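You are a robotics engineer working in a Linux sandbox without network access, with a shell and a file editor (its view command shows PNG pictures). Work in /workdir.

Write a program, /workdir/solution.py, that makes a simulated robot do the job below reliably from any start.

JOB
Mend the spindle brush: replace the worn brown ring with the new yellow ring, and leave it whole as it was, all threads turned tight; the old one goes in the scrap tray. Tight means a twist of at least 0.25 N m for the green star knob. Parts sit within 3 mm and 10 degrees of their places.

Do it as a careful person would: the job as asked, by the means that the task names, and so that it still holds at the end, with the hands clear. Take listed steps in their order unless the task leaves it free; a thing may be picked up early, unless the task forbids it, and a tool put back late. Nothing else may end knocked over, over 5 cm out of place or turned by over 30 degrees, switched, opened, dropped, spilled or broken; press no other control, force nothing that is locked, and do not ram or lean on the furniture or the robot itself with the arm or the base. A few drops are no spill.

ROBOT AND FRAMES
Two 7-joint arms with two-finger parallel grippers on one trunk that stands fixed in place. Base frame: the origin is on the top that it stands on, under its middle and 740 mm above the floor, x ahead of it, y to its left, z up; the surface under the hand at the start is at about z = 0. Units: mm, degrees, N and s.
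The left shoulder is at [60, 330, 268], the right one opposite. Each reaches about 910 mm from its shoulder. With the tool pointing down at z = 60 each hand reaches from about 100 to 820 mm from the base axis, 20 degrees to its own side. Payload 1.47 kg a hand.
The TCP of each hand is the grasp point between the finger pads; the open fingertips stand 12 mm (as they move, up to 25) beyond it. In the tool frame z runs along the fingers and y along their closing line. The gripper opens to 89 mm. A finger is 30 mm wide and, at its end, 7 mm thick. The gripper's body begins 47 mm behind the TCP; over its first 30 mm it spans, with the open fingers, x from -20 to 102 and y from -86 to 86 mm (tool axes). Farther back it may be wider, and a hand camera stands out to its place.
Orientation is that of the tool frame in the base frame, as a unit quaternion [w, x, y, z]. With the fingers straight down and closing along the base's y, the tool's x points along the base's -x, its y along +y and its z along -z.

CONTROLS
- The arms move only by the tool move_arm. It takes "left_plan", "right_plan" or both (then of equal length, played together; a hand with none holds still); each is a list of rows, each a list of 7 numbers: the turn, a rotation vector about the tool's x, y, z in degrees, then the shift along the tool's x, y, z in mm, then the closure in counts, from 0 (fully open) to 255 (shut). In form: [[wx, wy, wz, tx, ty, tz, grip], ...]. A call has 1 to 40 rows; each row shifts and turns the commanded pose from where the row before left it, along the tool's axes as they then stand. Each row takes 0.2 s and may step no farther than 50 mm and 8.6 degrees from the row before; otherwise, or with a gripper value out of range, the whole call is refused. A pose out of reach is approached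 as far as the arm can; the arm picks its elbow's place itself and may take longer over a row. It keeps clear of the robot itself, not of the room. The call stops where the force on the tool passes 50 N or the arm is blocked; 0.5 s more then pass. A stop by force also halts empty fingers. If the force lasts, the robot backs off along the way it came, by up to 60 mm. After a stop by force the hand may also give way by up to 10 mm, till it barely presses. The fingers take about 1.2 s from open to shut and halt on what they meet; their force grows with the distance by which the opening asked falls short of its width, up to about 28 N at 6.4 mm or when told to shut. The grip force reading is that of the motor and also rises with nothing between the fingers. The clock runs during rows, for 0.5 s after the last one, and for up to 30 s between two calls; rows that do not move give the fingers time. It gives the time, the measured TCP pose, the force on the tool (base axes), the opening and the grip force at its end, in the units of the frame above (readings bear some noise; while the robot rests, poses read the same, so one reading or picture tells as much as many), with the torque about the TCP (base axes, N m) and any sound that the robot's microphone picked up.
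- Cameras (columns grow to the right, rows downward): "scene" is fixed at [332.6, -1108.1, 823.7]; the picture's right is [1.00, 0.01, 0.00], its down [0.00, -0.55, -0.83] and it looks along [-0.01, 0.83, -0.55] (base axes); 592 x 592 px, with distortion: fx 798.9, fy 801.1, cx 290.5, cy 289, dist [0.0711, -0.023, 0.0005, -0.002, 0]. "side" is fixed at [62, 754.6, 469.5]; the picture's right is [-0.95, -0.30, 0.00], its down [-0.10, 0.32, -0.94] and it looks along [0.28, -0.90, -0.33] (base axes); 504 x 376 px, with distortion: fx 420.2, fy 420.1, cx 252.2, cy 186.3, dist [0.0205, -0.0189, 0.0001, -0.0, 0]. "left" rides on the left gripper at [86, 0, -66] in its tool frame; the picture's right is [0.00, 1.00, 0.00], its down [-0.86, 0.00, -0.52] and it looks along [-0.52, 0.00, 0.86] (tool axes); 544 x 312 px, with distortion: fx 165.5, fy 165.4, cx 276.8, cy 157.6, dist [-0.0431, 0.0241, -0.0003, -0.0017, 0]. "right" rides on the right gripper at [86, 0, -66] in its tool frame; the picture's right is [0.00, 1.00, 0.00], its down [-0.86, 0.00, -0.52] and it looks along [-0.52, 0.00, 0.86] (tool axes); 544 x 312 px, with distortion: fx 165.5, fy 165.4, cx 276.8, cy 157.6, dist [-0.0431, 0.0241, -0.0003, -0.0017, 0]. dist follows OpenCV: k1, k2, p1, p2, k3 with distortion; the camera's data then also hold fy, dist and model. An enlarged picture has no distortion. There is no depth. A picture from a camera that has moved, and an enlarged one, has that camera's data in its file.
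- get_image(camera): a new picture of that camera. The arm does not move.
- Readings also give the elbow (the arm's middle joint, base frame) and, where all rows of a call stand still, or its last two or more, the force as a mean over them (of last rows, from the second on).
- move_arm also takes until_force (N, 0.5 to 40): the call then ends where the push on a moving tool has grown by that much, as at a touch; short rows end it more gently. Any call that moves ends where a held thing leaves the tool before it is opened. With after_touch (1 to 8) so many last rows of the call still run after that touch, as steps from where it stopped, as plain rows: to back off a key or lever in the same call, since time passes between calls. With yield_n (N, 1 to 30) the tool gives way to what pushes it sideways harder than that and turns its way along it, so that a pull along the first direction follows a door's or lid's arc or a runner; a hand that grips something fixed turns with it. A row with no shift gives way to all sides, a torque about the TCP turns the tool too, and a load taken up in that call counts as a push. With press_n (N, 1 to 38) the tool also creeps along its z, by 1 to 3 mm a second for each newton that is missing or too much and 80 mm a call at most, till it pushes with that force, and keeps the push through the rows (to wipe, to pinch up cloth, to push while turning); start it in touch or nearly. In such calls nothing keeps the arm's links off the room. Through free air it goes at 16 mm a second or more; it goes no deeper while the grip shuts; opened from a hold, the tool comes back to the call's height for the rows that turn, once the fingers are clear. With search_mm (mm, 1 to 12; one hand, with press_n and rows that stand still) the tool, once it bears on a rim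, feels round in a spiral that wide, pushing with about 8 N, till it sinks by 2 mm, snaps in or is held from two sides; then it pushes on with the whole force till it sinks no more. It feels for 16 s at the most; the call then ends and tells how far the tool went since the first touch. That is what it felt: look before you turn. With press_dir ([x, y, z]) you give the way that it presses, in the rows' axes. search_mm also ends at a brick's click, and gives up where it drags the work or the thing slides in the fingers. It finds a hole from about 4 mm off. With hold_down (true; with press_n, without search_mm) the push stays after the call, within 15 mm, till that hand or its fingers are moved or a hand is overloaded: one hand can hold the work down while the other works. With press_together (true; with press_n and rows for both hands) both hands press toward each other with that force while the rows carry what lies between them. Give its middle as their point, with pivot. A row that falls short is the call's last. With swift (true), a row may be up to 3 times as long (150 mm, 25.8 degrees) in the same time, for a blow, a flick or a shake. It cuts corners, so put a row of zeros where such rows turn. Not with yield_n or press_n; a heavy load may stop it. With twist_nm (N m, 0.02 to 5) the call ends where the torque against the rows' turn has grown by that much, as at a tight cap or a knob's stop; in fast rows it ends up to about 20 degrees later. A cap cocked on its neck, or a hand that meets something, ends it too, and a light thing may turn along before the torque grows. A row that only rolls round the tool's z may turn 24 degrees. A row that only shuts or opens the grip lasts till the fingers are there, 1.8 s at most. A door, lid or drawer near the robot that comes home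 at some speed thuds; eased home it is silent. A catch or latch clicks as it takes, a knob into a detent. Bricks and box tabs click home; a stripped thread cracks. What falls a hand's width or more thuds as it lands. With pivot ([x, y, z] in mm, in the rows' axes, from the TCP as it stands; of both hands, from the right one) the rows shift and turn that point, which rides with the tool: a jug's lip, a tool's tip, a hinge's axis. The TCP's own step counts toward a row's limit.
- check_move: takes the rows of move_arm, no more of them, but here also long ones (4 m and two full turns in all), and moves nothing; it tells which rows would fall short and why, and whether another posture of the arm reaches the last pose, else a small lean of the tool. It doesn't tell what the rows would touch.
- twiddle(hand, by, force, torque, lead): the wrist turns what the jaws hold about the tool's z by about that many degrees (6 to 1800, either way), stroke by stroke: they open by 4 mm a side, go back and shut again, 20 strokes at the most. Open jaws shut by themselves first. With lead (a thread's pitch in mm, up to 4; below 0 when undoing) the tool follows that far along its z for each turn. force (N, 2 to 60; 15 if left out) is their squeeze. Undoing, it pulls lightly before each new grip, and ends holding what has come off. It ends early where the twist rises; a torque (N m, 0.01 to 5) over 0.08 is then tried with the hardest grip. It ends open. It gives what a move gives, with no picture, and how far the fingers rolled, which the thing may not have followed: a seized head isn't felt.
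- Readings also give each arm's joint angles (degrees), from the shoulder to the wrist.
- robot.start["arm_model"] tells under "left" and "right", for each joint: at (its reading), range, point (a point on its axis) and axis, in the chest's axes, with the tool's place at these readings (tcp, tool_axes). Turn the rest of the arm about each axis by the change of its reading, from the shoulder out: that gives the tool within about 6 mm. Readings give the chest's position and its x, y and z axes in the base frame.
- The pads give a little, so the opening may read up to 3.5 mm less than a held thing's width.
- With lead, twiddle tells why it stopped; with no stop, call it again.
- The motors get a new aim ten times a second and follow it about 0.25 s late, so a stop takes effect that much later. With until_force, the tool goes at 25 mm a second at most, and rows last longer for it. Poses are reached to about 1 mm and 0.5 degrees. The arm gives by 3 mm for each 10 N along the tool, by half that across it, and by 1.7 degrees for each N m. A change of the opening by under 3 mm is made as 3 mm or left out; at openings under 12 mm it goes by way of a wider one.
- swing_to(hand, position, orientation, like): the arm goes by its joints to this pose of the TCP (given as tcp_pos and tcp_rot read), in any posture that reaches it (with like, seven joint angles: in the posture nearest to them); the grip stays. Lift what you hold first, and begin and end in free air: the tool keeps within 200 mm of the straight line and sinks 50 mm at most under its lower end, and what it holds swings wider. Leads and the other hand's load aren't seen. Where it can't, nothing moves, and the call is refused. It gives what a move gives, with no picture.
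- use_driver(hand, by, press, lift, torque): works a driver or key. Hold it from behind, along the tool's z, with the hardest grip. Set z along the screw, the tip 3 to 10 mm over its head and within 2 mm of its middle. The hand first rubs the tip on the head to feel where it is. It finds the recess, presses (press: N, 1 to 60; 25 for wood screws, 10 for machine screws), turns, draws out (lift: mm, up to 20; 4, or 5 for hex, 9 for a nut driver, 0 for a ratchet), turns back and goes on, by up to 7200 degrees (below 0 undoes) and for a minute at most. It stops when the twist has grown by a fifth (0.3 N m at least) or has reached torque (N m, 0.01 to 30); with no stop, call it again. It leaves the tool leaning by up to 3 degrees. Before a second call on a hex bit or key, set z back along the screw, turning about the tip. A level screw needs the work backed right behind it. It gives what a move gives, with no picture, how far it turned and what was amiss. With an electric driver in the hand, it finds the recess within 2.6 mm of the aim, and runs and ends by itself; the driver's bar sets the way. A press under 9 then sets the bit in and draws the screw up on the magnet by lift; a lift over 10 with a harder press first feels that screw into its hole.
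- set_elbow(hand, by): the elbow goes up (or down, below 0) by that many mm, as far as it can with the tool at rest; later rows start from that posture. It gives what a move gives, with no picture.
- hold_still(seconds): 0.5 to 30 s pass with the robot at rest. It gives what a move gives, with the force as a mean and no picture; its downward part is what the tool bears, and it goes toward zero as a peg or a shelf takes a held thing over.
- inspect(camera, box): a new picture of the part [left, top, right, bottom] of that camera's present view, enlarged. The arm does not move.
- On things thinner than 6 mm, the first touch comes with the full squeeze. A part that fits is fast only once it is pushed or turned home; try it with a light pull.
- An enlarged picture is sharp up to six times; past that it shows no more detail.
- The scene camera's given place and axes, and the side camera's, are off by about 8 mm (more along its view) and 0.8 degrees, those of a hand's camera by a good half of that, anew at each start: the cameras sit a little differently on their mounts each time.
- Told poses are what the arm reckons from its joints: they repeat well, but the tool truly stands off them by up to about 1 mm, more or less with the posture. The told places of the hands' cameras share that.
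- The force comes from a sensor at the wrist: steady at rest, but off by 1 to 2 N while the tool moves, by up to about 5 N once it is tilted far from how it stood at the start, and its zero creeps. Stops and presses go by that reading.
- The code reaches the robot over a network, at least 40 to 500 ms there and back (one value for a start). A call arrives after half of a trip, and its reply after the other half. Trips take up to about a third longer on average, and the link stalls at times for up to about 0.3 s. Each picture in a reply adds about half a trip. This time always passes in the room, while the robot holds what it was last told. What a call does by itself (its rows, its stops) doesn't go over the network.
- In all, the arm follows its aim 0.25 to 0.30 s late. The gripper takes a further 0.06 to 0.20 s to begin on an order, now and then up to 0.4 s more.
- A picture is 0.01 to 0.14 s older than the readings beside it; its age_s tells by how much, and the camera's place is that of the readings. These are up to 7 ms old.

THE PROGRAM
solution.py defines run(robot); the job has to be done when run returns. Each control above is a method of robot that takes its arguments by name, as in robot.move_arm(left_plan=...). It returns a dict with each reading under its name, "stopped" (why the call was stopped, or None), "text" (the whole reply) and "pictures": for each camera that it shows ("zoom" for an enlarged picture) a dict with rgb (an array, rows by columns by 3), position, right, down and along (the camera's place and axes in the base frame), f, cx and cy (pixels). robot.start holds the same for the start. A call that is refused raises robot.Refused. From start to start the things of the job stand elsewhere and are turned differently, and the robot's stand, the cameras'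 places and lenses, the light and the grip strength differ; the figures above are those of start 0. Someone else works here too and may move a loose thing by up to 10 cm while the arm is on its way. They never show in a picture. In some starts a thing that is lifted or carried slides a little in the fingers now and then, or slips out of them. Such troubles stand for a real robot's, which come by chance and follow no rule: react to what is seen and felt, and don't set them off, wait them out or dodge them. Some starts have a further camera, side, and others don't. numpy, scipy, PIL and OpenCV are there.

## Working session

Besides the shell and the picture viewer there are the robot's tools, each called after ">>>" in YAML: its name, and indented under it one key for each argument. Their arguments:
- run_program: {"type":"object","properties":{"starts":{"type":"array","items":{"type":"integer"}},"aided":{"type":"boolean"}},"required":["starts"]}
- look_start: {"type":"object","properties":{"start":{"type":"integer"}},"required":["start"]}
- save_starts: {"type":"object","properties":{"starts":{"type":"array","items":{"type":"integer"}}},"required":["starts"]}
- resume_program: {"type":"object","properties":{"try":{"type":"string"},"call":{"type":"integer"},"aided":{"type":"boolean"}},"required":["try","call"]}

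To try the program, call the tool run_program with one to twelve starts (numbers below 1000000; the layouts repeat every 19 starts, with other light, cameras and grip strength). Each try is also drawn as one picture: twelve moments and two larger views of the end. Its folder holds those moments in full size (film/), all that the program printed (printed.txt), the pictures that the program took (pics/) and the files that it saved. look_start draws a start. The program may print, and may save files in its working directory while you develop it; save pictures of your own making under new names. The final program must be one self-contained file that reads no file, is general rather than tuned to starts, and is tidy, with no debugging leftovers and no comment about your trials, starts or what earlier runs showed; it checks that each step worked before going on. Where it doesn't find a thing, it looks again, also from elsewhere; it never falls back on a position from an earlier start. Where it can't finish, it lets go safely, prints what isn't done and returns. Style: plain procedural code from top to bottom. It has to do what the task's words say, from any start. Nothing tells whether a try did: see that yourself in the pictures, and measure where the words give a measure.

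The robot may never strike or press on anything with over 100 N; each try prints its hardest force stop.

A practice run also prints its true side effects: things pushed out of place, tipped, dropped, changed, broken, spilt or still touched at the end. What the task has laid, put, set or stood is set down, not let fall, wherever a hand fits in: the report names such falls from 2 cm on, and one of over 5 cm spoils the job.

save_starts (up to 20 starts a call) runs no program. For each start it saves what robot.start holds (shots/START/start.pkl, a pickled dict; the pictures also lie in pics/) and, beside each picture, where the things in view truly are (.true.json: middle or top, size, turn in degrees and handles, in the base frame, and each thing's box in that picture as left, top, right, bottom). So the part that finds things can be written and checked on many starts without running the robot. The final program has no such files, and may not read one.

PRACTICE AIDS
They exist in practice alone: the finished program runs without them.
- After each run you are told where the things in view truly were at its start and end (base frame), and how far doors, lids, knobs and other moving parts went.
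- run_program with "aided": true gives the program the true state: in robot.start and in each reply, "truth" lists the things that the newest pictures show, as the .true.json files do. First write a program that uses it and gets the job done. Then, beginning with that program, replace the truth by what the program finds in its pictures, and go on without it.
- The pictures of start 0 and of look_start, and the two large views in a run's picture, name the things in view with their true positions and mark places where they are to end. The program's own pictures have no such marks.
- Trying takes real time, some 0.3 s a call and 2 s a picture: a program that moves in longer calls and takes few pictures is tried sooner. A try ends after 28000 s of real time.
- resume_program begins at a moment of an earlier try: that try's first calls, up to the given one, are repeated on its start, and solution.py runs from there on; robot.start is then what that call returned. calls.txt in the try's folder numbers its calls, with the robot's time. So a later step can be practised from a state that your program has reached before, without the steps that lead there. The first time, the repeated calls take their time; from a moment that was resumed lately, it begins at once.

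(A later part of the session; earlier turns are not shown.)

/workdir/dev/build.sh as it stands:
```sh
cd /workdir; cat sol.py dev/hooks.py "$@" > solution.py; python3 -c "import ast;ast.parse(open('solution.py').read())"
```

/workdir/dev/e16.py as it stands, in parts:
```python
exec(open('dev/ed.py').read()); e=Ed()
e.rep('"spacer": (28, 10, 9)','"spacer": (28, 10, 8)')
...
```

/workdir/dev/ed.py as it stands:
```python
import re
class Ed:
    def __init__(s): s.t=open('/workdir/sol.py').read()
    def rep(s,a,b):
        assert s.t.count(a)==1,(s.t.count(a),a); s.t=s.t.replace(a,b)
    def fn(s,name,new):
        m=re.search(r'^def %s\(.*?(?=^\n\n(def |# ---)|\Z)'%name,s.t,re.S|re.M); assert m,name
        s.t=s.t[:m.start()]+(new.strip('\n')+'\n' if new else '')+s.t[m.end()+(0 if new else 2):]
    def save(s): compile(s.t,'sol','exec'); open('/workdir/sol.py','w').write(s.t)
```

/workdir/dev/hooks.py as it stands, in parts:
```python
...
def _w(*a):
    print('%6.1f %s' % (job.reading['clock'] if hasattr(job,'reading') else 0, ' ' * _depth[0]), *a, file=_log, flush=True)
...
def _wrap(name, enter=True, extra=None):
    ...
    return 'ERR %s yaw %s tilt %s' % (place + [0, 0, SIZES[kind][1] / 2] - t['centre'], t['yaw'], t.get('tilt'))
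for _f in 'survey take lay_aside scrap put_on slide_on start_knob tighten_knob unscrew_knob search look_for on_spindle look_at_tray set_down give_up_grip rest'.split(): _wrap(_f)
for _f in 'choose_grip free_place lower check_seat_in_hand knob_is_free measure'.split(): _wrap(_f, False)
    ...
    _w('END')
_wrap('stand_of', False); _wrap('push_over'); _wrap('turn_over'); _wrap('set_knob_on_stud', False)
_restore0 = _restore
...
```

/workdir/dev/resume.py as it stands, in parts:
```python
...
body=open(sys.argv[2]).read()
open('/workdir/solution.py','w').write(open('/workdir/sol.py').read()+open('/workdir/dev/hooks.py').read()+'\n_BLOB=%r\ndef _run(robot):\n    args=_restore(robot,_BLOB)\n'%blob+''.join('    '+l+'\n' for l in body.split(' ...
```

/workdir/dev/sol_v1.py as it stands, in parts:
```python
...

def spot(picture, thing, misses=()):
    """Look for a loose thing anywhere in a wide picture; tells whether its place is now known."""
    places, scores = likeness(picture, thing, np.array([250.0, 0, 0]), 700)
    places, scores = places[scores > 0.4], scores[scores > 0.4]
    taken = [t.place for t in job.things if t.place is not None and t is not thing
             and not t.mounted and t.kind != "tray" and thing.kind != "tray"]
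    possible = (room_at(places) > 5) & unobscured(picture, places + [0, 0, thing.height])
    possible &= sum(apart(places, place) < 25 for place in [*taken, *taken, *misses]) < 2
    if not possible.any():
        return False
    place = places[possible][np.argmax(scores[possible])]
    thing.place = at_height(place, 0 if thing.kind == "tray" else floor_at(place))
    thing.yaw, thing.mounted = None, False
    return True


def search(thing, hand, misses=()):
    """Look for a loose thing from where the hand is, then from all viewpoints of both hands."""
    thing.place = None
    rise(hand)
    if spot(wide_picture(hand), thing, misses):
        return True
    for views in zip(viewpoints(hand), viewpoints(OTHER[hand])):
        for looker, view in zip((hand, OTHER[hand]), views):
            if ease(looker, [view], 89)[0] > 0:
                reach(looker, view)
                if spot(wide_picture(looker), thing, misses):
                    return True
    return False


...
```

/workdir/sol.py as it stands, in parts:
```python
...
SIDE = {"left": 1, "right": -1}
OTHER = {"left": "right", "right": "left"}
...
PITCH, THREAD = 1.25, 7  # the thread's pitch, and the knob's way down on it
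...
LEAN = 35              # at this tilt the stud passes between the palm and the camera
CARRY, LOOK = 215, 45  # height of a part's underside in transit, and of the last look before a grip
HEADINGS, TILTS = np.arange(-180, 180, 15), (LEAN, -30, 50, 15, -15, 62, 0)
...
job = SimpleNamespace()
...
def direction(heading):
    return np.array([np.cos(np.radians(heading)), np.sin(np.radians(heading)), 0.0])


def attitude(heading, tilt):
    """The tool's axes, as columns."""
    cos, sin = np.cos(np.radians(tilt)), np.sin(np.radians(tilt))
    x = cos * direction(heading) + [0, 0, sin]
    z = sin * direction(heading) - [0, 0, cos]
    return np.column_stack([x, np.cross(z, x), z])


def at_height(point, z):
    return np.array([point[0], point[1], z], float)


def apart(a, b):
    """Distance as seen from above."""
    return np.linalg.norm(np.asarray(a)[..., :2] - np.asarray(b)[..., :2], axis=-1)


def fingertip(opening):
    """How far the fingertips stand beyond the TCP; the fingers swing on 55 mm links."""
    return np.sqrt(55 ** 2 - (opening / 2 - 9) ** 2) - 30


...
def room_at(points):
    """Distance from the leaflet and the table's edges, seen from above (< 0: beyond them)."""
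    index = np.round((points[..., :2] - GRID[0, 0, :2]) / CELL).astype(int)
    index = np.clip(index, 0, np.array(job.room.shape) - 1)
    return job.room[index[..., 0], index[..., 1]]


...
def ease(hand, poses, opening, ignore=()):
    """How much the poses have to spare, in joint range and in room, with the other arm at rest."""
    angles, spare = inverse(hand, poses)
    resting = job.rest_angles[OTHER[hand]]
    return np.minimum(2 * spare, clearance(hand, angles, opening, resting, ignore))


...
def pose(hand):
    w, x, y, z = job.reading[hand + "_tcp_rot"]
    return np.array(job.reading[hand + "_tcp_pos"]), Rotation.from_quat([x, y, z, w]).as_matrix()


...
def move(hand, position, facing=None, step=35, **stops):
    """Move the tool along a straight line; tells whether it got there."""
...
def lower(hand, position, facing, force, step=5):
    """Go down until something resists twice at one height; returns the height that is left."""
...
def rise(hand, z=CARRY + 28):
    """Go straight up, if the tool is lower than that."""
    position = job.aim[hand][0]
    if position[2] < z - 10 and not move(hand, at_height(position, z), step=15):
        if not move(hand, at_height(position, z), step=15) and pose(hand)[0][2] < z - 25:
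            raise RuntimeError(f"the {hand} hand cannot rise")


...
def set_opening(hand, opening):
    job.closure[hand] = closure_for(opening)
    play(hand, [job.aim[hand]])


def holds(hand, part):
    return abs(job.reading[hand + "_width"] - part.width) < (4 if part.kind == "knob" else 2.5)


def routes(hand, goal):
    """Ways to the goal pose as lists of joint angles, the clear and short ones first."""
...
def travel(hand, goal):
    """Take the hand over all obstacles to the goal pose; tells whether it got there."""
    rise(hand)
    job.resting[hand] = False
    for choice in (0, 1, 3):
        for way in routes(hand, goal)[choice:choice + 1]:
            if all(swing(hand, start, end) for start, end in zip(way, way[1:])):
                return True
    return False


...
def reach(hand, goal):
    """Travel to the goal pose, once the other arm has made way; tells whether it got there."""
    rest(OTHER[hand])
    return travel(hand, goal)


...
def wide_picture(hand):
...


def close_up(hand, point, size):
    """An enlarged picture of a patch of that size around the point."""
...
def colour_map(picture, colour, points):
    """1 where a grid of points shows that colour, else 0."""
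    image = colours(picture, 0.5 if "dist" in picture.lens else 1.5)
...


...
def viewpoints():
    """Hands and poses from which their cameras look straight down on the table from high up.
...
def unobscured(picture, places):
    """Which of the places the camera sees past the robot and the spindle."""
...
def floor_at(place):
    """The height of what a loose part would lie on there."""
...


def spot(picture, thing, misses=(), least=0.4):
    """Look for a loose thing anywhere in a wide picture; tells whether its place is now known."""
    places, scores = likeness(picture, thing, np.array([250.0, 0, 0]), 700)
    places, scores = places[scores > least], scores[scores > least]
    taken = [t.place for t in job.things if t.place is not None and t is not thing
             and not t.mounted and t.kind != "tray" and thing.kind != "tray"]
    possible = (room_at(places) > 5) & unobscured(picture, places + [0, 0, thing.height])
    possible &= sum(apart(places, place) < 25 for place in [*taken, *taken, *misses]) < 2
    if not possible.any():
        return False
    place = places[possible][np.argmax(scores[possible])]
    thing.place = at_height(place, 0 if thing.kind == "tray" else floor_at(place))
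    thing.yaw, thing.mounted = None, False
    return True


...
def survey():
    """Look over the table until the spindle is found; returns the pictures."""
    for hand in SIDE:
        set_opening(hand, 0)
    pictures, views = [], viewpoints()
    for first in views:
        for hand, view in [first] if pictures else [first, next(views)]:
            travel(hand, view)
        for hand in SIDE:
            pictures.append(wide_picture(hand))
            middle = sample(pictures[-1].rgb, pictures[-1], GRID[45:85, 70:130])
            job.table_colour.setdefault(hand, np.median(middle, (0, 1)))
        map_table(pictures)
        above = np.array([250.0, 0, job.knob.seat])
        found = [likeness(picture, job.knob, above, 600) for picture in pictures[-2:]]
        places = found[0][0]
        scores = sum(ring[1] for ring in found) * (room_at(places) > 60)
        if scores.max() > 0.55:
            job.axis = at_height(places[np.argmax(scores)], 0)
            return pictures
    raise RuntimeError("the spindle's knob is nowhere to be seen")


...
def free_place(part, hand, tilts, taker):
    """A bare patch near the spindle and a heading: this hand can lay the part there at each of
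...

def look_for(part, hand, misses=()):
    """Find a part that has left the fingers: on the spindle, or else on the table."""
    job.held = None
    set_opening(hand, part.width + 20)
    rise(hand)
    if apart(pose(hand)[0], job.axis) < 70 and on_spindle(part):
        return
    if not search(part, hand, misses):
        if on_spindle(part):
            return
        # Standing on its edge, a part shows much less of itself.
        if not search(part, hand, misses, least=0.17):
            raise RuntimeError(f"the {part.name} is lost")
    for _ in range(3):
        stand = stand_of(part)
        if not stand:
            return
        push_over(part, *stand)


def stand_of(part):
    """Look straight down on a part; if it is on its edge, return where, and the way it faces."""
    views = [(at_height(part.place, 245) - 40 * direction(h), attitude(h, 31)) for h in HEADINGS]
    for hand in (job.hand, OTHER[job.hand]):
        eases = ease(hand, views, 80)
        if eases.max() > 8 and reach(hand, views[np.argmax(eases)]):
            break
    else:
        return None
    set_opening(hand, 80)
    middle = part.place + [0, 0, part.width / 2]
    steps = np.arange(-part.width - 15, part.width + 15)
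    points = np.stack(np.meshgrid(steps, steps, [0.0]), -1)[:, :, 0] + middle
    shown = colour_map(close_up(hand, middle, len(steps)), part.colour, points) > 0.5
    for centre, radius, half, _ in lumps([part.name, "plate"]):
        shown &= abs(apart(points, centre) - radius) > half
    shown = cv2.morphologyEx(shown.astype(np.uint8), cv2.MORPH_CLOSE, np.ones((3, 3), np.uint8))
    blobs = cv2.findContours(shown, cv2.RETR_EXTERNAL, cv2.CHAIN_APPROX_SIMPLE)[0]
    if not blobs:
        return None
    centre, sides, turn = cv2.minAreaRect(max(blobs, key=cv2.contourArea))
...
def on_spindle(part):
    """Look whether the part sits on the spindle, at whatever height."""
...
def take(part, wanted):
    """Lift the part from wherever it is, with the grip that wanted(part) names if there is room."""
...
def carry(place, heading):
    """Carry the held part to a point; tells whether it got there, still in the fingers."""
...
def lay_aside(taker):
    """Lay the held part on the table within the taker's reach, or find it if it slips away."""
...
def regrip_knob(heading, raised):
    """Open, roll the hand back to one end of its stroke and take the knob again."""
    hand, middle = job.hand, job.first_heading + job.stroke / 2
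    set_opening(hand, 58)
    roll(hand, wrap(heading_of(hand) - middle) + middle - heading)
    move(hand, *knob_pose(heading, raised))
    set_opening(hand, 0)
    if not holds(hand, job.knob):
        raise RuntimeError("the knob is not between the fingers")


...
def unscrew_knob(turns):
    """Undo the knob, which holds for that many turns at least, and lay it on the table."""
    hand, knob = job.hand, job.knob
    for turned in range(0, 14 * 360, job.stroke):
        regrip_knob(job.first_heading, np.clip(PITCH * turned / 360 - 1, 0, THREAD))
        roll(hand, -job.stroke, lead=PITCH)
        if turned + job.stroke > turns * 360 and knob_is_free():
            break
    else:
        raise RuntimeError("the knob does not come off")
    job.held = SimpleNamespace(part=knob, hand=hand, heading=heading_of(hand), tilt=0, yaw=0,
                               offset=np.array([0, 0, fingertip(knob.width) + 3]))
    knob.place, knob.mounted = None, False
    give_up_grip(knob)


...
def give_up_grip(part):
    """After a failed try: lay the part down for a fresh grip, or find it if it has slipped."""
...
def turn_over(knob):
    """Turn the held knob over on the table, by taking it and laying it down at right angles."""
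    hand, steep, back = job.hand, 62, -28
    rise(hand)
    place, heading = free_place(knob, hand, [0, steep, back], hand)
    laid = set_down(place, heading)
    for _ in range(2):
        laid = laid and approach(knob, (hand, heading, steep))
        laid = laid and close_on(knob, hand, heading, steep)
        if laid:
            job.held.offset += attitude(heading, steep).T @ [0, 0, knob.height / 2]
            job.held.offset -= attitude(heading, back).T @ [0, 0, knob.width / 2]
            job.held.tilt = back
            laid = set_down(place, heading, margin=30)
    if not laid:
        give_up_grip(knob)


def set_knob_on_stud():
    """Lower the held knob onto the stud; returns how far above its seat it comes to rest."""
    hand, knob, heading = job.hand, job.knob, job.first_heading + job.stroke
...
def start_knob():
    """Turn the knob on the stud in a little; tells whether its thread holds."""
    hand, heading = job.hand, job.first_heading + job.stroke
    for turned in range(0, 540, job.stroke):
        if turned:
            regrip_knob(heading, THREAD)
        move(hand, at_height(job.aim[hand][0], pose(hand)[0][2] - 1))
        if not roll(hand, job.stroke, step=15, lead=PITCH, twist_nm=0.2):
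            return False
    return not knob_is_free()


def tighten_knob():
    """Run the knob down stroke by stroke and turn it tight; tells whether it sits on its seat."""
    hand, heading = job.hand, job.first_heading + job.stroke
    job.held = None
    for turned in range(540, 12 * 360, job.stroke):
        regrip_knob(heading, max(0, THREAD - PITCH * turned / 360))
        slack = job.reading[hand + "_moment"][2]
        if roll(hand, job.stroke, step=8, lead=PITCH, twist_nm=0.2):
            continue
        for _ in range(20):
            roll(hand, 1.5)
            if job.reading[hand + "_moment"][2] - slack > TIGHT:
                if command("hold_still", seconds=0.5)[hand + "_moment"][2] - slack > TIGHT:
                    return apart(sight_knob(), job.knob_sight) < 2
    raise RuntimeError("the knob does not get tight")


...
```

>>> run_program:
  starts: [48,37,42,38]
  aided: true

```text
start 48: the program ran to its end; ended at 1445 s after 611 calls; force stops 0; side effects: none; picture: runs/032_start48/film.png
truly, at the start (base frame, mm): black ring middle [223.0, 30.0, 32.0], turned -90.0 degrees; red spacer middle [223.0, 30.0, 45.0], turned -90.0 degrees; black ring middle [223.0, 30.0, 58.0], turned -90.0 degrees; red spacer middle [223.0, 30.0, 71.0], turned -90.0 degrees; yellow ring middle [152.0, -139.0, 8.0], turned 95.0 degrees; red spacer middle [223.0, 30.0, 97.0], turned -90.0 degrees; white ring middle [223.0, 30.0, 110.0], turned -90.0 degrees; red spacer middle [223.0, 30.0, 123.0], turned -90.0 degrees; white ring middle [223.0, 30.0, 136.0], turned -90.0 degrees; silver flange middle [223.0, 30.0, 149.0], turned -90.0 degrees; green star knob middle [223.0, 30.0, 164.0], turned -90.0 degrees; worn brown ring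 middle [223.0, 30.0, 84.0], turned -90.0 degrees; brush scrap top [250.0, 315.0, 4.0], turned -87.0 degrees; leaflet middle [585.0, 125.0, 133.0], turned -86.0 degrees; scrap tray middle [250.0, 315.0, 15.0], turned -87.0 degrees
truly, at the end (base frame, mm): black ring middle [223.0, 30.0, 32.0], turned -90.0 degrees; red spacer middle [223.0, 30.0, 45.0], turned -90.0 degrees; black ring middle [223.0, 30.0, 58.0], turned -90.0 degrees; red spacer middle [223.0, 30.0, 71.0], turned -90.0 degrees; yellow ring middle [223.0, 30.0, 84.0], turned -90.0 degrees; red spacer middle [223.0, 29.0, 97.0], turned -90.0 degrees; white ring middle [223.0, 30.0, 110.0], turned -90.0 degrees; red spacer middle [224.0, 29.0, 123.0], turned -15.0 degrees; white ring middle [223.0, 30.0, 136.0], turned 0.0 degrees; silver flange middle [223.0, 30.0, 149.0], turned 75.0 degrees; green star knob middle [223.0, 30.0, 164.0], turned -165.0 degrees; worn brown ring middle [252.0, 310.0, 12.0], turned -33.0 degrees; brush scrap top [250.0, 315.0, 4.0], turned -87.0 degrees
The brush is mended and the worn ring is in the scrap tray.

start 37: the program crashed; ended at 515 s after 263 calls; force stops 0; side effects: none; picture: runs/032_start37/film.png
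truly, at the start (base frame, mm): black ring middle [223.0, 130.0, 32.0], turned -90.0 degrees; black ring middle [223.0, 130.0, 58.0], turned -90.0 degrees; yellow ring middle [250.0, -26.0, 8.0], turned 57.0 degrees; white ring middle [223.0, 130.0, 110.0], turned -90.0 degrees; white ring middle [223.0, 130.0, 136.0], turned -90.0 degrees; silver flange middle [223.0, 130.0, 149.0], turned -90.0 degrees; green star knob middle [223.0, 130.0, 164.0], turned -90.0 degrees; worn brown ring middle [223.0, 130.0, 84.0], turned -90.0 degrees; brush scrap top [250.0, 415.0, 4.0], turned -87.0 degrees; leaflet middle [508.0, 230.0, 133.0], turned -104.0 degrees; scrap tray middle [250.0, 415.0, 15.0], turned -87.0 degrees
truly, at the end (base frame, mm): black ring middle [223.0, 130.0, 32.0], turned -90.0 degrees; black ring middle [223.0, 130.0, 58.0], turned -90.0 degrees; red spacer middle [223.0, 130.0, 71.0], turned -90.0 degrees; yellow ring middle [250.0, -26.0, 8.0], turned 57.0 degrees; red spacer middle [328.0, -128.0, 5.0], turned -120.0 degrees; white ring middle [232.0, -128.0, 8.0], turned -150.0 degrees; red spacer middle [479.0, -101.0, 5.0], turned -166.0 degrees; white ring middle [352.0, -32.0, 8.0], turned 0.0 degrees; silver flange middle [303.0, 232.0, 5.0], turned -82.0 degrees; green star knob middle [160.0, 16.0, 10.0], turned -139.0 degrees; worn brown ring middle [223.0, 130.0, 84.0], turned -90.0 degrees; brush scrap top [250.0, 415.0, 4.0], turned -87.0 degrees; leaflet middle [507.0, 231.0, 133.0], turned -104.0 degrees
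Traceback (most recent call last):
  File "solution.py", line 1462, in run
    try: _run(robot)
         ~~~~^^^^^^^
  File "solution.py", line 1370, in run
    scrap(job.brown)
    ~~~~~^^^^^^^^^^^
  File "solution.py", line 1488, in scrap
    hand = _stand_up(part)
  File "solution.py", line 1477, in _stand_up
    set_down(pl, h); approach(part, (hand, h, 62)); close_on(part, hand, h, 62)
                     ~~~~~~~~^^^^^^^^^^^^^^^^^^^^^
  File "solution.py", line 955, in approach
    if not reach(hand, grip_pose(part, at_height(part.place, CARRY), heading, tilt)):
                                       ~~~~~~~~~^^^^^^^^^^^^^^^^^^^
  File "solution.py", line 74, in at_height
    return np.array([point[0], point[1], z], float)
                     ~~~~~^^^
TypeError: 'NoneType' object is not subscriptable

start 42: the program ran to its end; ended at 754 s after 399 calls; force stops 0; side effects: none; picture: runs/032_start42/film.png
truly, at the start (base frame, mm): black ring middle [173.0, 130.0, 32.0], turned -90.0 degrees; red spacer middle [173.0, 130.0, 45.0], turned -90.0 degrees; black ring middle [173.0, 130.0, 58.0], turned -90.0 degrees; red spacer middle [173.0, 130.0, 71.0], turned -90.0 degrees; yellow ring middle [236.0, 42.0, 8.0], turned 146.0 degrees; red spacer middle [173.0, 130.0, 97.0], turned -90.0 degrees; white ring middle [173.0, 130.0, 110.0], turned -90.0 degrees; red spacer middle [173.0, 130.0, 123.0], turned -90.0 degrees; white ring middle [173.0, 130.0, 136.0], turned -90.0 degrees; silver flange middle [173.0, 130.0, 149.0], turned -90.0 degrees; green star knob middle [173.0, 130.0, 164.0], turned -90.0 degrees; worn brown ring middle [173.0, 130.0, 84.0], turned -90.0 degrees; brush scrap top [200.0, 415.0, 4.0], turned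 -87.0 degrees
truly, at the end (base frame, mm): black ring middle [173.0, 130.0, 32.0], turned -90.0 degrees; red spacer middle [173.0, 130.0, 45.0], turned -90.0 degrees; black ring middle [173.0, 130.0, 58.0], turned -90.0 degrees; red spacer middle [173.0, 130.0, 71.0], turned -90.0 degrees; yellow ring middle [236.0, 42.0, 8.0], turned 146.0 degrees; red spacer middle [328.0, 279.0, 5.0], turned -90.0 degrees; white ring middle [279.0, -57.0, 8.0], turned -120.0 degrees; red spacer middle [327.0, 15.0, 5.0], turned -120.0 degrees; white ring middle [160.0, -104.0, 28.0], turned -105.0 degrees; silver flange middle [280.0, 206.0, 5.0], turned 90.0 degrees; green star knob middle [304.0, 112.0, 10.0], turned -57.0 degrees; worn brown ring middle [173.0, 130.0, 84.0], turned -90.0 degrees; brush scrap top [200.0, 415.0, 4.0], turned -87.0 degrees
Stopped: there is no room to grip the upper white ring.
Not done: the brown ring is not in the scrap tray; the yellow ring is not on the spindle; the brush is not whole; the knob is not tight.

start 38: the program ran to its end; ended at 416 s after 231 calls; force stops 0; side effects: none; picture: runs/032_start38/film.png
truly, at the start (base frame, mm): black ring middle [223.0, -120.0, 32.0], turned -90.0 degrees; black ring middle [223.0, -120.0, 58.0], turned -90.0 degrees; red spacer middle [223.0, -120.0, 71.0], turned -90.0 degrees; yellow ring middle [201.0, -216.0, 8.0], turned -39.0 degrees; red spacer middle [223.0, -120.0, 97.0], turned -90.0 degrees; white ring middle [223.0, -120.0, 110.0], turned -90.0 degrees; red spacer middle [223.0, -120.0, 123.0], turned -90.0 degrees; white ring middle [223.0, -120.0, 136.0], turned -90.0 degrees; silver flange middle [223.0, -120.0, 149.0], turned -90.0 degrees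; green star knob middle [223.0, -120.0, 164.0], turned -90.0 degrees; worn brown ring middle [223.0, -120.0, 84.0], turned -90.0 degrees; brush scrap top [250.0, 165.0, 4.0], turned -87.0 degrees; leaflet middle [574.0, -201.0, 133.0], turned -94.0 degrees
truly, at the end (base frame, mm): black ring middle [223.0, -120.0, 32.0], turned -90.0 degrees; black ring middle [223.0, -120.0, 58.0], turned -90.0 degrees; red spacer middle [223.0, -120.0, 71.0], turned -90.0 degrees; yellow ring middle [201.0, -216.0, 8.0], turned -39.0 degrees; red spacer middle [400.0, -200.0, 5.0], turned -150.0 degrees; white ring middle [376.0, -31.0, 8.0], turned -150.0 degrees; red spacer middle [351.0, -129.0, 5.0], turned -150.0 degrees; white ring middle [304.0, -223.0, 8.0], turned -150.0 degrees; silver flange middle [376.0, -298.0, 19.0], turned -180.0 degrees; green star knob middle [281.0, -8.0, 10.0], turned -72.0 degrees; worn brown ring middle [223.0, -120.0, 84.0], turned -90.0 degrees; brush scrap top [250.0, 165.0, 4.0], turned -87.0 degrees
Stopped: there is no room to grip the flange.
Not done: the brown ring is not in the scrap tray; the yellow ring is not on the spindle; the brush is not whole; the knob is not tight.
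```

```bash
cd /workdir; for s in 48 42 38 37; do echo "== $s"; grep -v "likeness.*700\|> rest\|< measure\| \. [0-9]" runs/032_start$s/log.txt | sed -n '/#### STAND/,$p' | grep "####\|spot\|stand_of\|TRUTH\|push_over\|turn_over\|set_knob\|! \|on_spindle\|= None\|False" | cut -c1-170 | sed 's/  */ /g' | awk '!/spot.*False/' | head -50; done
```

```text
== 48
 362.7 #### STAND flange
 457.8 < search = False 
 457.8 > on_spindle flange
 465.2 < on_spindle = False 
 465.2 < spot pic flange () 0.17 = True [ 381.5 -166. 0. ]
 470.3 < stand_of flange = ([ 375.5 -151.5 20. ],180.00) 
 470.3 TRUTH [('silver flange', [376.0, -152.0, 19.0], 90.0, 90)]
 470.3 > push_over flange [ 375.5 -151.5 20. ] 180.00
 493.2 < stand_of flange = None 
 493.2 TRUTH [('silver flange', [352.0, -152.0, 5.0], 105.0, 0)]
 525.6 #### STAND upper white ring
 597.8 < spot pic upper white ring () 0.40 = True [ 380.5 -153. 0. ]
 604.5 < stand_of upper white ring = ([ 374.5 -153. 27.5],180.00) 
 604.5 TRUTH [('white ring', [376.0, -153.0, 28.0], 90.0, 90)]
 604.5 > push_over upper white ring [ 374.5 -153. 27.5] 180.00
 627.0 < stand_of upper white ring = None 
 627.0 TRUTH [('white ring', [341.0, -151.0, 8.0], 54.0, 0)]
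 659.6 #### STAND upper spacer
 732.2 < spot pic upper spacer () 0.40 = True [ 372.5 -150.5 0. ]
 739.1 < stand_of upper spacer = ([ 376. -152. 14.],180.00) 
 739.1 TRUTH [('red spacer', [377.0, -152.0, 14.0], 90.0, 90)]
 739.1 > push_over upper spacer [ 376. -152. 14.] 180.00
 762.3 < stand_of upper spacer = None 
 762.3 TRUTH [('red spacer', [362.0, -152.0, 5.0], 45.0, 0)]
 794.4 #### STAND knob
 867.6 < spot pic knob () 0.40 = True [ 350. -145. 0.]
 874.6 < stand_of knob = ([ 352. -146.5 20. ],180.00) 
 874.6 TRUTH [('green star knob', [352.0, -146.0, 19.0], 90.0, 90)]
 874.6 > push_over knob [ 352. -146.5 20. ] 180.00
 897.6 < stand_of knob = None 
 897.6 TRUTH [('green star knob', [320.0, -146.0, 10.0], 89.0, 0)]
 929.8 #### STAND yellow ring
 982.9 < set_down = False 
 985.1 < spot pic yellow ring () 0.40 = True [ 296.5 -128.5 0. ]
 989.9 < stand_of yellow ring = None 
 989.9 TRUTH [('yellow ring', [302.0, -128.0, 8.0], -79.0, 180), ('green star knob', [280.0, -80.0, 10.0], 103.0, 0)]
1287.1 < set_knob_on_stud = 7.30 
1311.5 < knob_is_free = False 
== 42
 327.8 #### STAND flange
 403.2 < search = False 
 403.2 > on_spindle flange
 414.1 < on_spindle = False 
 414.1 < spot pic flange () 0.17 = True [ 192.5 -250. 0. ]
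 421.4 < stand_of flange = None 
 421.4 TRUTH []
 444.4 < search = False 
 444.4 > on_spindle flange
 455.5 < on_spindle = False 
 455.5 < spot pic flange ([ 192.5 -250. 0. ]) 0.17 = True [ 192.5 -253.5 0. ]
 462.7 < stand_of flange = None 
 462.7 TRUTH []
 485.6 < search = False 
 485.6 > on_spindle flange
 496.4 < on_spindle = False 
 496.4 < spot pic flange ([ 192.5 -250. 0. ],[ 192.5 -253.5 0. ]) 0.17 = True [ 213.5 -236. 0. ]
 503.6 < stand_of flange = None 
 503.6 TRUTH []
 528.0 < search = False 
 528.0 > on_spindle flange
 538.9 < on_spindle = False 
 538.9 < spot pic flange ([ 192.5 -250. 0. ],[ 192.5 -253.5 0. ],[ 213.5 -236. 0. ]) 0.17 = True [ 213.5 -236. 0. ]
 546.0 < stand_of flange = None 
 546.0 TRUTH []
 570.3 < search = False 
 570.3 > on_spindle flange
 581.2 < on_spindle = False 
 588.6 < spot pic flange ([ 192.5 -250. 0. ],[ 192.5 -253.5 0. ],[ 213.5 -236. 0. ],[ 213.5 -236. 0. ]) 0.17 = True [ 147. -145. 0.]
 592.3 < stand_of flange = ([ 138.3 -123.2 20. ],165.96) 
 592.3 TRUTH [('silver flange', [137.0, -126.0, 20.0], 75.0, 90)]
 592.3 > push_over flange [ 138.3 -123.2 20. ] 165.96
 612.5 < stand_of flange = None 
 612.5 TRUTH [('silver flange', [113.0, -117.0, 5.0], 60.0, 180)]
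 642.8 #### STAND upper white ring
 720.5 < search = False 
 720.5 > on_spindle upper white ring
 731.0 < on_spindle = False 
 731.0 < spot pic upper white ring () 0.17 = True [-190. 134. 0.]
 749.8 < stand_of upper white ring = None 
 749.8 TRUTH []
 749.8 < choose_grip upper white ring [-190. 134. 0.] ((left,_,35),(left,_,35),(right,_,35),(left,_,-30)) = None 
 749.8 ! take RuntimeError('there is no room to grip the upper white ring')
== 38
 287.5 #### STAND flange
 356.8 < search = False 
 356.8 > on_spindle flange
 362.1 < on_spindle = False 
 362.1 < spot pic flange () 0.17 = True [ 294. -456.5 0. ]
 366.9 < stand_of flange = None 
 366.9 TRUTH []
 387.0 < search = False 
 387.0 > on_spindle flange
 392.4 < on_spindle = False 
 392.4 < spot pic flange ([ 294. -456.5 0. ]) 0.17 = True [175. 523.5 0. ]
 403.9 < stand_of flange = None 
 403.9 TRUTH []
 411.9 ! travel right [177.8 512.9 240. ]
 411.9 < choose_grip flange [175. 523.5 0. ] ((right,_,35),(right,_,35),(left,_,35),(right,_,-30)) = None 
 411.9 ! take RuntimeError('there is no room to grip the flange')
== 37
 292.1 #### STAND flange
 338.8 < set_down = False 
 344.1 < spot pic flange () 0.40 = True [ 420. -138. 0.]
 349.6 < stand_of flange = None 
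 349.6 TRUTH [('silver flange', [422.0, -140.0, 5.0], -86.0, 0)]
 377.3 #### STAND upper white ring
 411.7 ! travel left [ 440.1 -132.5 239. ]
 433.0 < set_down = False 
 437.9 < spot pic upper white ring () 0.40 = True [ 387.5 -170.5 0. ]
 443.3 < stand_of upper white ring = None 
 443.3 TRUTH [('white ring', [388.0, -171.0, 8.0], 61.0, 0)]
 475.9 #### STAND upper spacer
 515.3 < set_down = False 
```

```bash
cd /workdir && grep -B9 "set_down = False" runs/032_start37/log.txt runs/032_start48/log.txt -h | grep -v "> rest\|likeness" | cut -c1-175 | sed 's/  */ /g'
```

```text
 328.0 . 170 mo l [ 462.6 -109.7 25.1] F [ 1. -0.2 0.3] Mz 0.09 w 59.8 J 68 51 -2 90 -66 71 139 
 328.0 < lower left [ 462.5 -109.5 25. ] _ 8 = 0.14 
 329.4 . 171 mo l [ 462.5 -109.7 25. ] F [ 1. -0.2 0.6] Mz 0.09 w 39.9 J 68 51 -2 90 -66 71 139 
 333.1 . 172 mo l [ 461.9 -109.6 243.3] F [ 1.2 -0.3 0.1] Mz 0.12 w 39.9 J 69 29 -1 92 -61 82 120 
 333.1 > set_down [ 472. -104. 0.] 30
 334.9 . 173 sw l [466. -52.8 190.3] F [ 0.9 0. -0.1] Mz 0.04 w 39.9 J 52 33 -1 78 -18 86 91 
 336.6 . 174 sw l [489. -94. 246.3] F [ 0.9 -0.1 -0.5] Mz -0.05 w 39.9 J 34 37 0 64 25 91 63 
 338.8 . 175 mo l [494.2 -96.5 76.8] F [ 1. -0.1 -0.3] Mz -0.06 w 39.9 J 35 45 1 79 26 70 54 
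 338.8 < set_down = False 
--
 421.6 . 213 mo l [ 440.3 -132.6 24.2] F [ 1. -0.2 0.2] Mz 0.08 w 74.9 J 82 55 -17 87 -52 67 134 
 421.6 < lower left [ 440.1 -132.5 24. ] _ 8 = 0.22 
 423.9 . 214 mo l [ 440.1 -132.5 24.1] F [ 1. -0.2 0.5] Mz 0.08 w 56.0 J 82 55 -17 87 -52 67 134 
 427.5 . 215 mo l [ 440.3 -132.6 243.7] F [0.8 0. 0.1] Mz 0.05 w 56.0 J 84 32 -18 88 -52 80 118 
 427.5 > set_down [ 448. -128. 0.] 30
 429.2 . 216 sw l [444. -86.4 188.2] F [0.8 0.1 0.1] Mz 0.02 w 56.0 J 62 34 -10 77 -13 85 91 
 430.8 . 217 sw l [ 462.4 -119.9 252.3] F [ 1. 0.4 -0.3] Mz -0.03 w 56.0 J 37 35 1 66 25 90 66 
 433.0 . 218 mo l [ 468.5 -123.5 85.8] F [0.9 0.3 0. ] Mz -0.02 w 56.0 J 38 43 2 81 26 68 56 
 433.0 < set_down = False 
--
 502.7 . 256 sw l [160.6 -81.2 320. ] F [ 0.7 0. -0.1] Mz -0.01 w 28.0 J 72 -11 4 114 1 77 -164 
 504.6 . 257 sw l [417.3 230.2 400.3] F [ 0.5 -0.2 0.2] Mz -0.02 w 28.0 J 16 -19 -1 108 0 91 -149 
 506.6 . 258 sw l [271.4 542.4 470.3] F [1. 0. 0.2] Mz -0.01 w 28.0 J -41 -27 -2 102 -1 105 -134 
 509.4 . 259 sw l [519. 323.6 427.5] F [ 0.8 -0.1 0.2] Mz -0.01 w 28.0 J -6 0 7 84 0 96 -29 
 512.3 . 260 sw l [478.6 -92.4 323.4] F [ 0. -0.4 0.2] Mz -0.01 w 0.0 J 44 26 3 67 -1 88 74 stopped (left hand): the held thing left the tool; the commanded pose is now th
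 513.3 . 261 sw l [478.7 -92.8 323.9] F [0.7 0. 0.2] Mz -0.01 w 0.0 J 44 26 3 67 -1 88 74 
 514.2 . 262 sw l [ 472. -104.2 320.1] F [0.7 0. 0.6] Mz -0.01 w 0.0 J 45 26 3 67 -1 87 77 
 515.3 . 263 sw l [ 471.6 -104.2 240.5] F [0.7 0. 0.3] Mz 0.01 w 0.0 J 44 25 3 82 -1 73 77 
 515.3 < set_down = False 
--
 971.3 . 410 mo l [ 289.1 -176.3 24.1] F [-0.4 2.1 -0.3] Mz 0.26 w 74.8 J 48 70 -2 54 44 104 -141 
 971.3 < lower left [ 289.1 -176. 24. ] _ 8 = 0.12 
 973.6 . 411 mo l [ 289.1 -176.4 24.3] F [-0.4 2. 0. ] Mz 0.27 w 55.9 J 48 70 -2 54 44 104 -141 
 977.4 . 412 mo l [ 289.6 -176.1 221. ] F [-0.2 1.9 -0.3] Mz 0.25 w 16.3 J 46 53 0 53 46 117 -129 stopped in row 14 (left hand): the held thing left the tool; the commanded
 978.8 . 413 mo l [ 289.8 -176. 243.1] F [-0.3 2.3 -0.1] Mz 0.3 w 0.0 J 46 53 1 50 46 119 -126 
 978.8 > set_down [ 280. -176. 0.] -180
 980.9 . 414 sw l [ 279.4 -156. 195.7] F [0. 0.7 0.6] Mz 0.0 w 0.0 J 60 31 3 78 6 90 -106 
 982.9 . 415 sw l [ 263.8 -176.4 252. ] F [-0.2 -1.3 0.7] Mz 0.09 w 0.0 J 76 9 2 106 -31 62 -88 
 982.9 < set_down = False 
```

```bash
cd /workdir && cat > /tmp/e.py <<'E'
exec(open('dev/ed.py').read()); e=Ed()
e.rep('''def spot(picture, thing, misses=(), least=0.4):''','''def spot(picture, thing, misses=()):''')
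e.rep('places[scores > least], scores[scores > least]','places[scores > 0.4], scores[scores > 0.4]')
e.fn('search','''
def search(thing, hand, misses=()):
    """Look for a loose thing from where the hand is, then from all viewpoints of both hands."""
    thing.place = None
    rise(hand)
    if spot(wide_picture(hand), thing, misses):
        return True
    for looker, view in sorted(viewpoints(), key=lambda entry: entry[0] != hand):
        if reach(looker, view) and spot(wide_picture(looker), thing, misses):
            return True
    return False
''')
e.fn('look_for','''
def look_for(part, hand, misses=()):
    """Find a part that has left the fingers: on the spindle, or else on the table."""
    job.held = None
    set_opening(hand, part.width + 20)
    rise(hand)
    lost_at = pose(hand)[0]
    if apart(lost_at, job.axis) < 70 and on_spindle(part):
        return
    if lay_flat(part, lost_at, misses):
        return
    if search(part, hand, misses):
        lay_flat(part, part.place, misses)
    elif not on_spindle(part):
        around = [lost_at + 200 * direction(turn) for turn in range(0, 360, 60)]
        if not any(lay_flat(part, place, misses) for place in around if room_at(place) > 0):
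            raise RuntimeError(f"the {part.name} is lost")


def lay_flat(part, place, misses):
    """Look for the part around a place, pushing it over if it is on its edge; True if it lies."""
    for _ in range(6):
        patch = patch_below(part, place, misses)
        if not patch:
            return False
        middle, (narrow, wide), faces = patch
        if apart(middle, place) < 40:
            if narrow > 0.7 * wide:
                part.place, part.yaw = at_height(middle, floor_at(middle)), None
                part.mounted = False
                return True
            middle = push_over(part, at_height(middle, floor_at(middle)), faces)
        place = middle
    return False


def patch_below(part, place, misses):
    """Look straight down for a stray patch of the part's colour and size near the place.

    Returns its middle, its narrow and wide extents, and the heading of the narrow one.
    """
    views = [(at_height(place, 245) - 40 * direction(h), attitude(h, 31)) for h in HEADINGS]
    for hand in (job.hand, OTHER[job.hand]):
        eases = ease(hand, views, 88)
        if eases.max() > 6 and reach(hand, views[np.argmax(eases)]):
            break
    else:
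        return None
    set_opening(hand, 88)
    picture = close_up(hand, at_height(place, 0), 330)
    steps = np.arange(-150, 150)
    points = np.stack(np.meshgrid(steps, steps, [0.0]), -1)[:, :, 0]
    points += at_height(place, part.height)
    shown = (colour_map(picture, part.colour, points) > 0.5) & (room_at(points) > 0)
    shown[shown] = unobscured(picture, points[shown])
    for other in job.things:
        if other is not part and other.colour == part.colour and other.place is not None:
            shown &= other.mounted | (apart(points, other.place) > other.width / 2 + 6)
    shown = cv2.morphologyEx(shown.astype(np.uint8), cv2.MORPH_CLOSE, np.ones((3, 3), np.uint8))
    blobs = cv2.findContours(shown, cv2.RETR_EXTERNAL, cv2.CHAIN_APPROX_SIMPLE)[0]
    for blob in sorted(blobs, key=cv2.contourArea, reverse=True):
        centre, sides, turn = cv2.minAreaRect(blob)
        middle = points[0, 0] + [*centre, 0]
        least = 0.8 if min(sides) > 0.7 * max(sides) else 0.5
        if (least < max(sides) / part.width < 1.5 and sum(apart(middle, m) < 25 for m in misses) < 2
                and cv2.contourArea(blob) > max(0.6 * sides[0] * sides[1], 8 * part.height)):
            return middle, sorted(sides), turn + 90 * (sides[0] > sides[1])
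    return None
''')
e.fn('stand_of','')
e.fn('push_over','''
def push_over(part, foot, faces):
    """Topple a part from its edge with the back of a finger; returns about where it falls."""
    best = (3, None)
    for hand, tilt, way, side in product(SIDE, (0, LEAN, -30), (faces, faces + 180), (90, -90)):
        facing = attitude(way + side, tilt)
        touch = foot + [0, 0, 0.7 * part.width] - facing @ [-15 * np.sign(tilt), 0, fingertip(0)]
        start, end, beyond = (touch + ahead * direction(way) for ahead in (
            -part.height / 2 - 20, part.height / 2 + 5, part.width))
        poses = [(place, facing) for place in (at_height(start, CARRY), start, end, beyond)]
        merit = min(ease(hand, poses, 0, [part.name]).min(), 20 if tilt else 25)
        if merit > best[0]:
            best = (merit, hand, poses, way)
    if not best[1]:
        raise RuntimeError(f"there is no room to lay the {part.name} flat")
    _, hand, (above, start, end, _), way = best
    if reach(hand, above):
        set_opening(hand, 0)
        move(hand, at_height(start[0], 110))
        if lower(hand, *start, 6) < 3:
            move(hand, *end, step=5, until_force=8)
        rise(hand)
    return foot + part.width / 2 * direction(way)
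''')
e.rep('''        for way in routes(hand, goal)[choice:choice + 1]:
            if all(''','''        if job.held and not holds(job.held.hand, job.held.part):
            return False
        for way in routes(hand, goal)[choice:choice + 1]:
            if all(''')
e.rep('''    if not laid:
        give_up_grip(knob)
''','''    if not laid:
        job.blocked_grips.append((place, (hand, heading, steep)))
        if job.held and holds(hand, knob):
            lay_aside(hand)
        look_for(knob, hand)
''')
e.rep('''    set_opening(hand, 0)
    if not holds(hand, job.knob):
        raise RuntimeError("the knob is not between the fingers")
''','''    set_opening(hand, 0)
    return holds(hand, job.knob)
''')
e.rep('''    """Open, roll the hand back to one end of its stroke and take the knob again."""''',
'''    """Open, roll the hand back to one end of its stroke and shut; True if the knob is there."""''')
e.rep('''        regrip_knob(job.first_heading, np.clip(PITCH * turned / 360 - 1, 0, THREAD))
''','''        if not regrip_knob(job.first_heading, np.clip(PITCH * turned / 360 - 1, 0, THREAD)):
            look_for(knob, hand)
            return
''')
e.rep('''        if turned:
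            regrip_knob(heading, THREAD)
''','''        if turned and not regrip_knob(heading, THREAD):
            return False
''')
e.rep('''        regrip_knob(heading, max(0, THREAD - PITCH * turned / 360))
''','''        if not regrip_knob(heading, max(0, THREAD - PITCH * turned / 360)):
            return False
''')
e.save()
E
python3 /tmp/e.py
python3 - <<'E'
s=open('/workdir/dev/hooks.py').read()
s=s.replace("_wrap('stand_of', False);","_wrap('patch_below', False, lambda a, r: str([(t['name'][:7], t['centre'], t['yaw'], t.get('tilt')) for t in job.reading.get('truth', []) if 'centre' in t and a[0].kind in t['name'] and t['centre'][2] < 40])); _wrap('lay_flat');")
open('/workdir/dev/hooks.py','w').write(s)
E
cat > /tmp/t_stand.py <<'E'

_scrap = scrap
_rng = np.random.default_rng()
def _drop(part):
    take(part, lambda p: (job.hand, HEADINGS, 50)); hand = job.held.hand
    pl, h = free_place(part, hand, [job.held.tilt], hand)
    t = job.held.tilt - _rng.uniform(45, 85)
    pl = pl + [*_rng.uniform(-25, 25, 2), 0]
    z = _rng.choice([60, 120, 215])
    if t > -33 and ease(hand, [(at_height(pl, z), attitude(h, t))], 60)[0] > 8: reach(hand, (at_height(pl, 240), attitude(h, t))); move(hand, at_height(pl, z))
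    else: carry(at_height(pl, CARRY), h)
    _w('#### DROP', part.name, pl, z, t)
    set_opening(hand, 85)
    look_for(part, hand)
def scrap(ring):
    for part in (job.stack[1], job.stack[2], job.stack[3], job.knob, job.yellow, job.stack[1], job.knob):
        _drop(part)
    _scrap(ring)
E
sh dev/build.sh /tmp/t_stand.py
```

```text
(no output)
```

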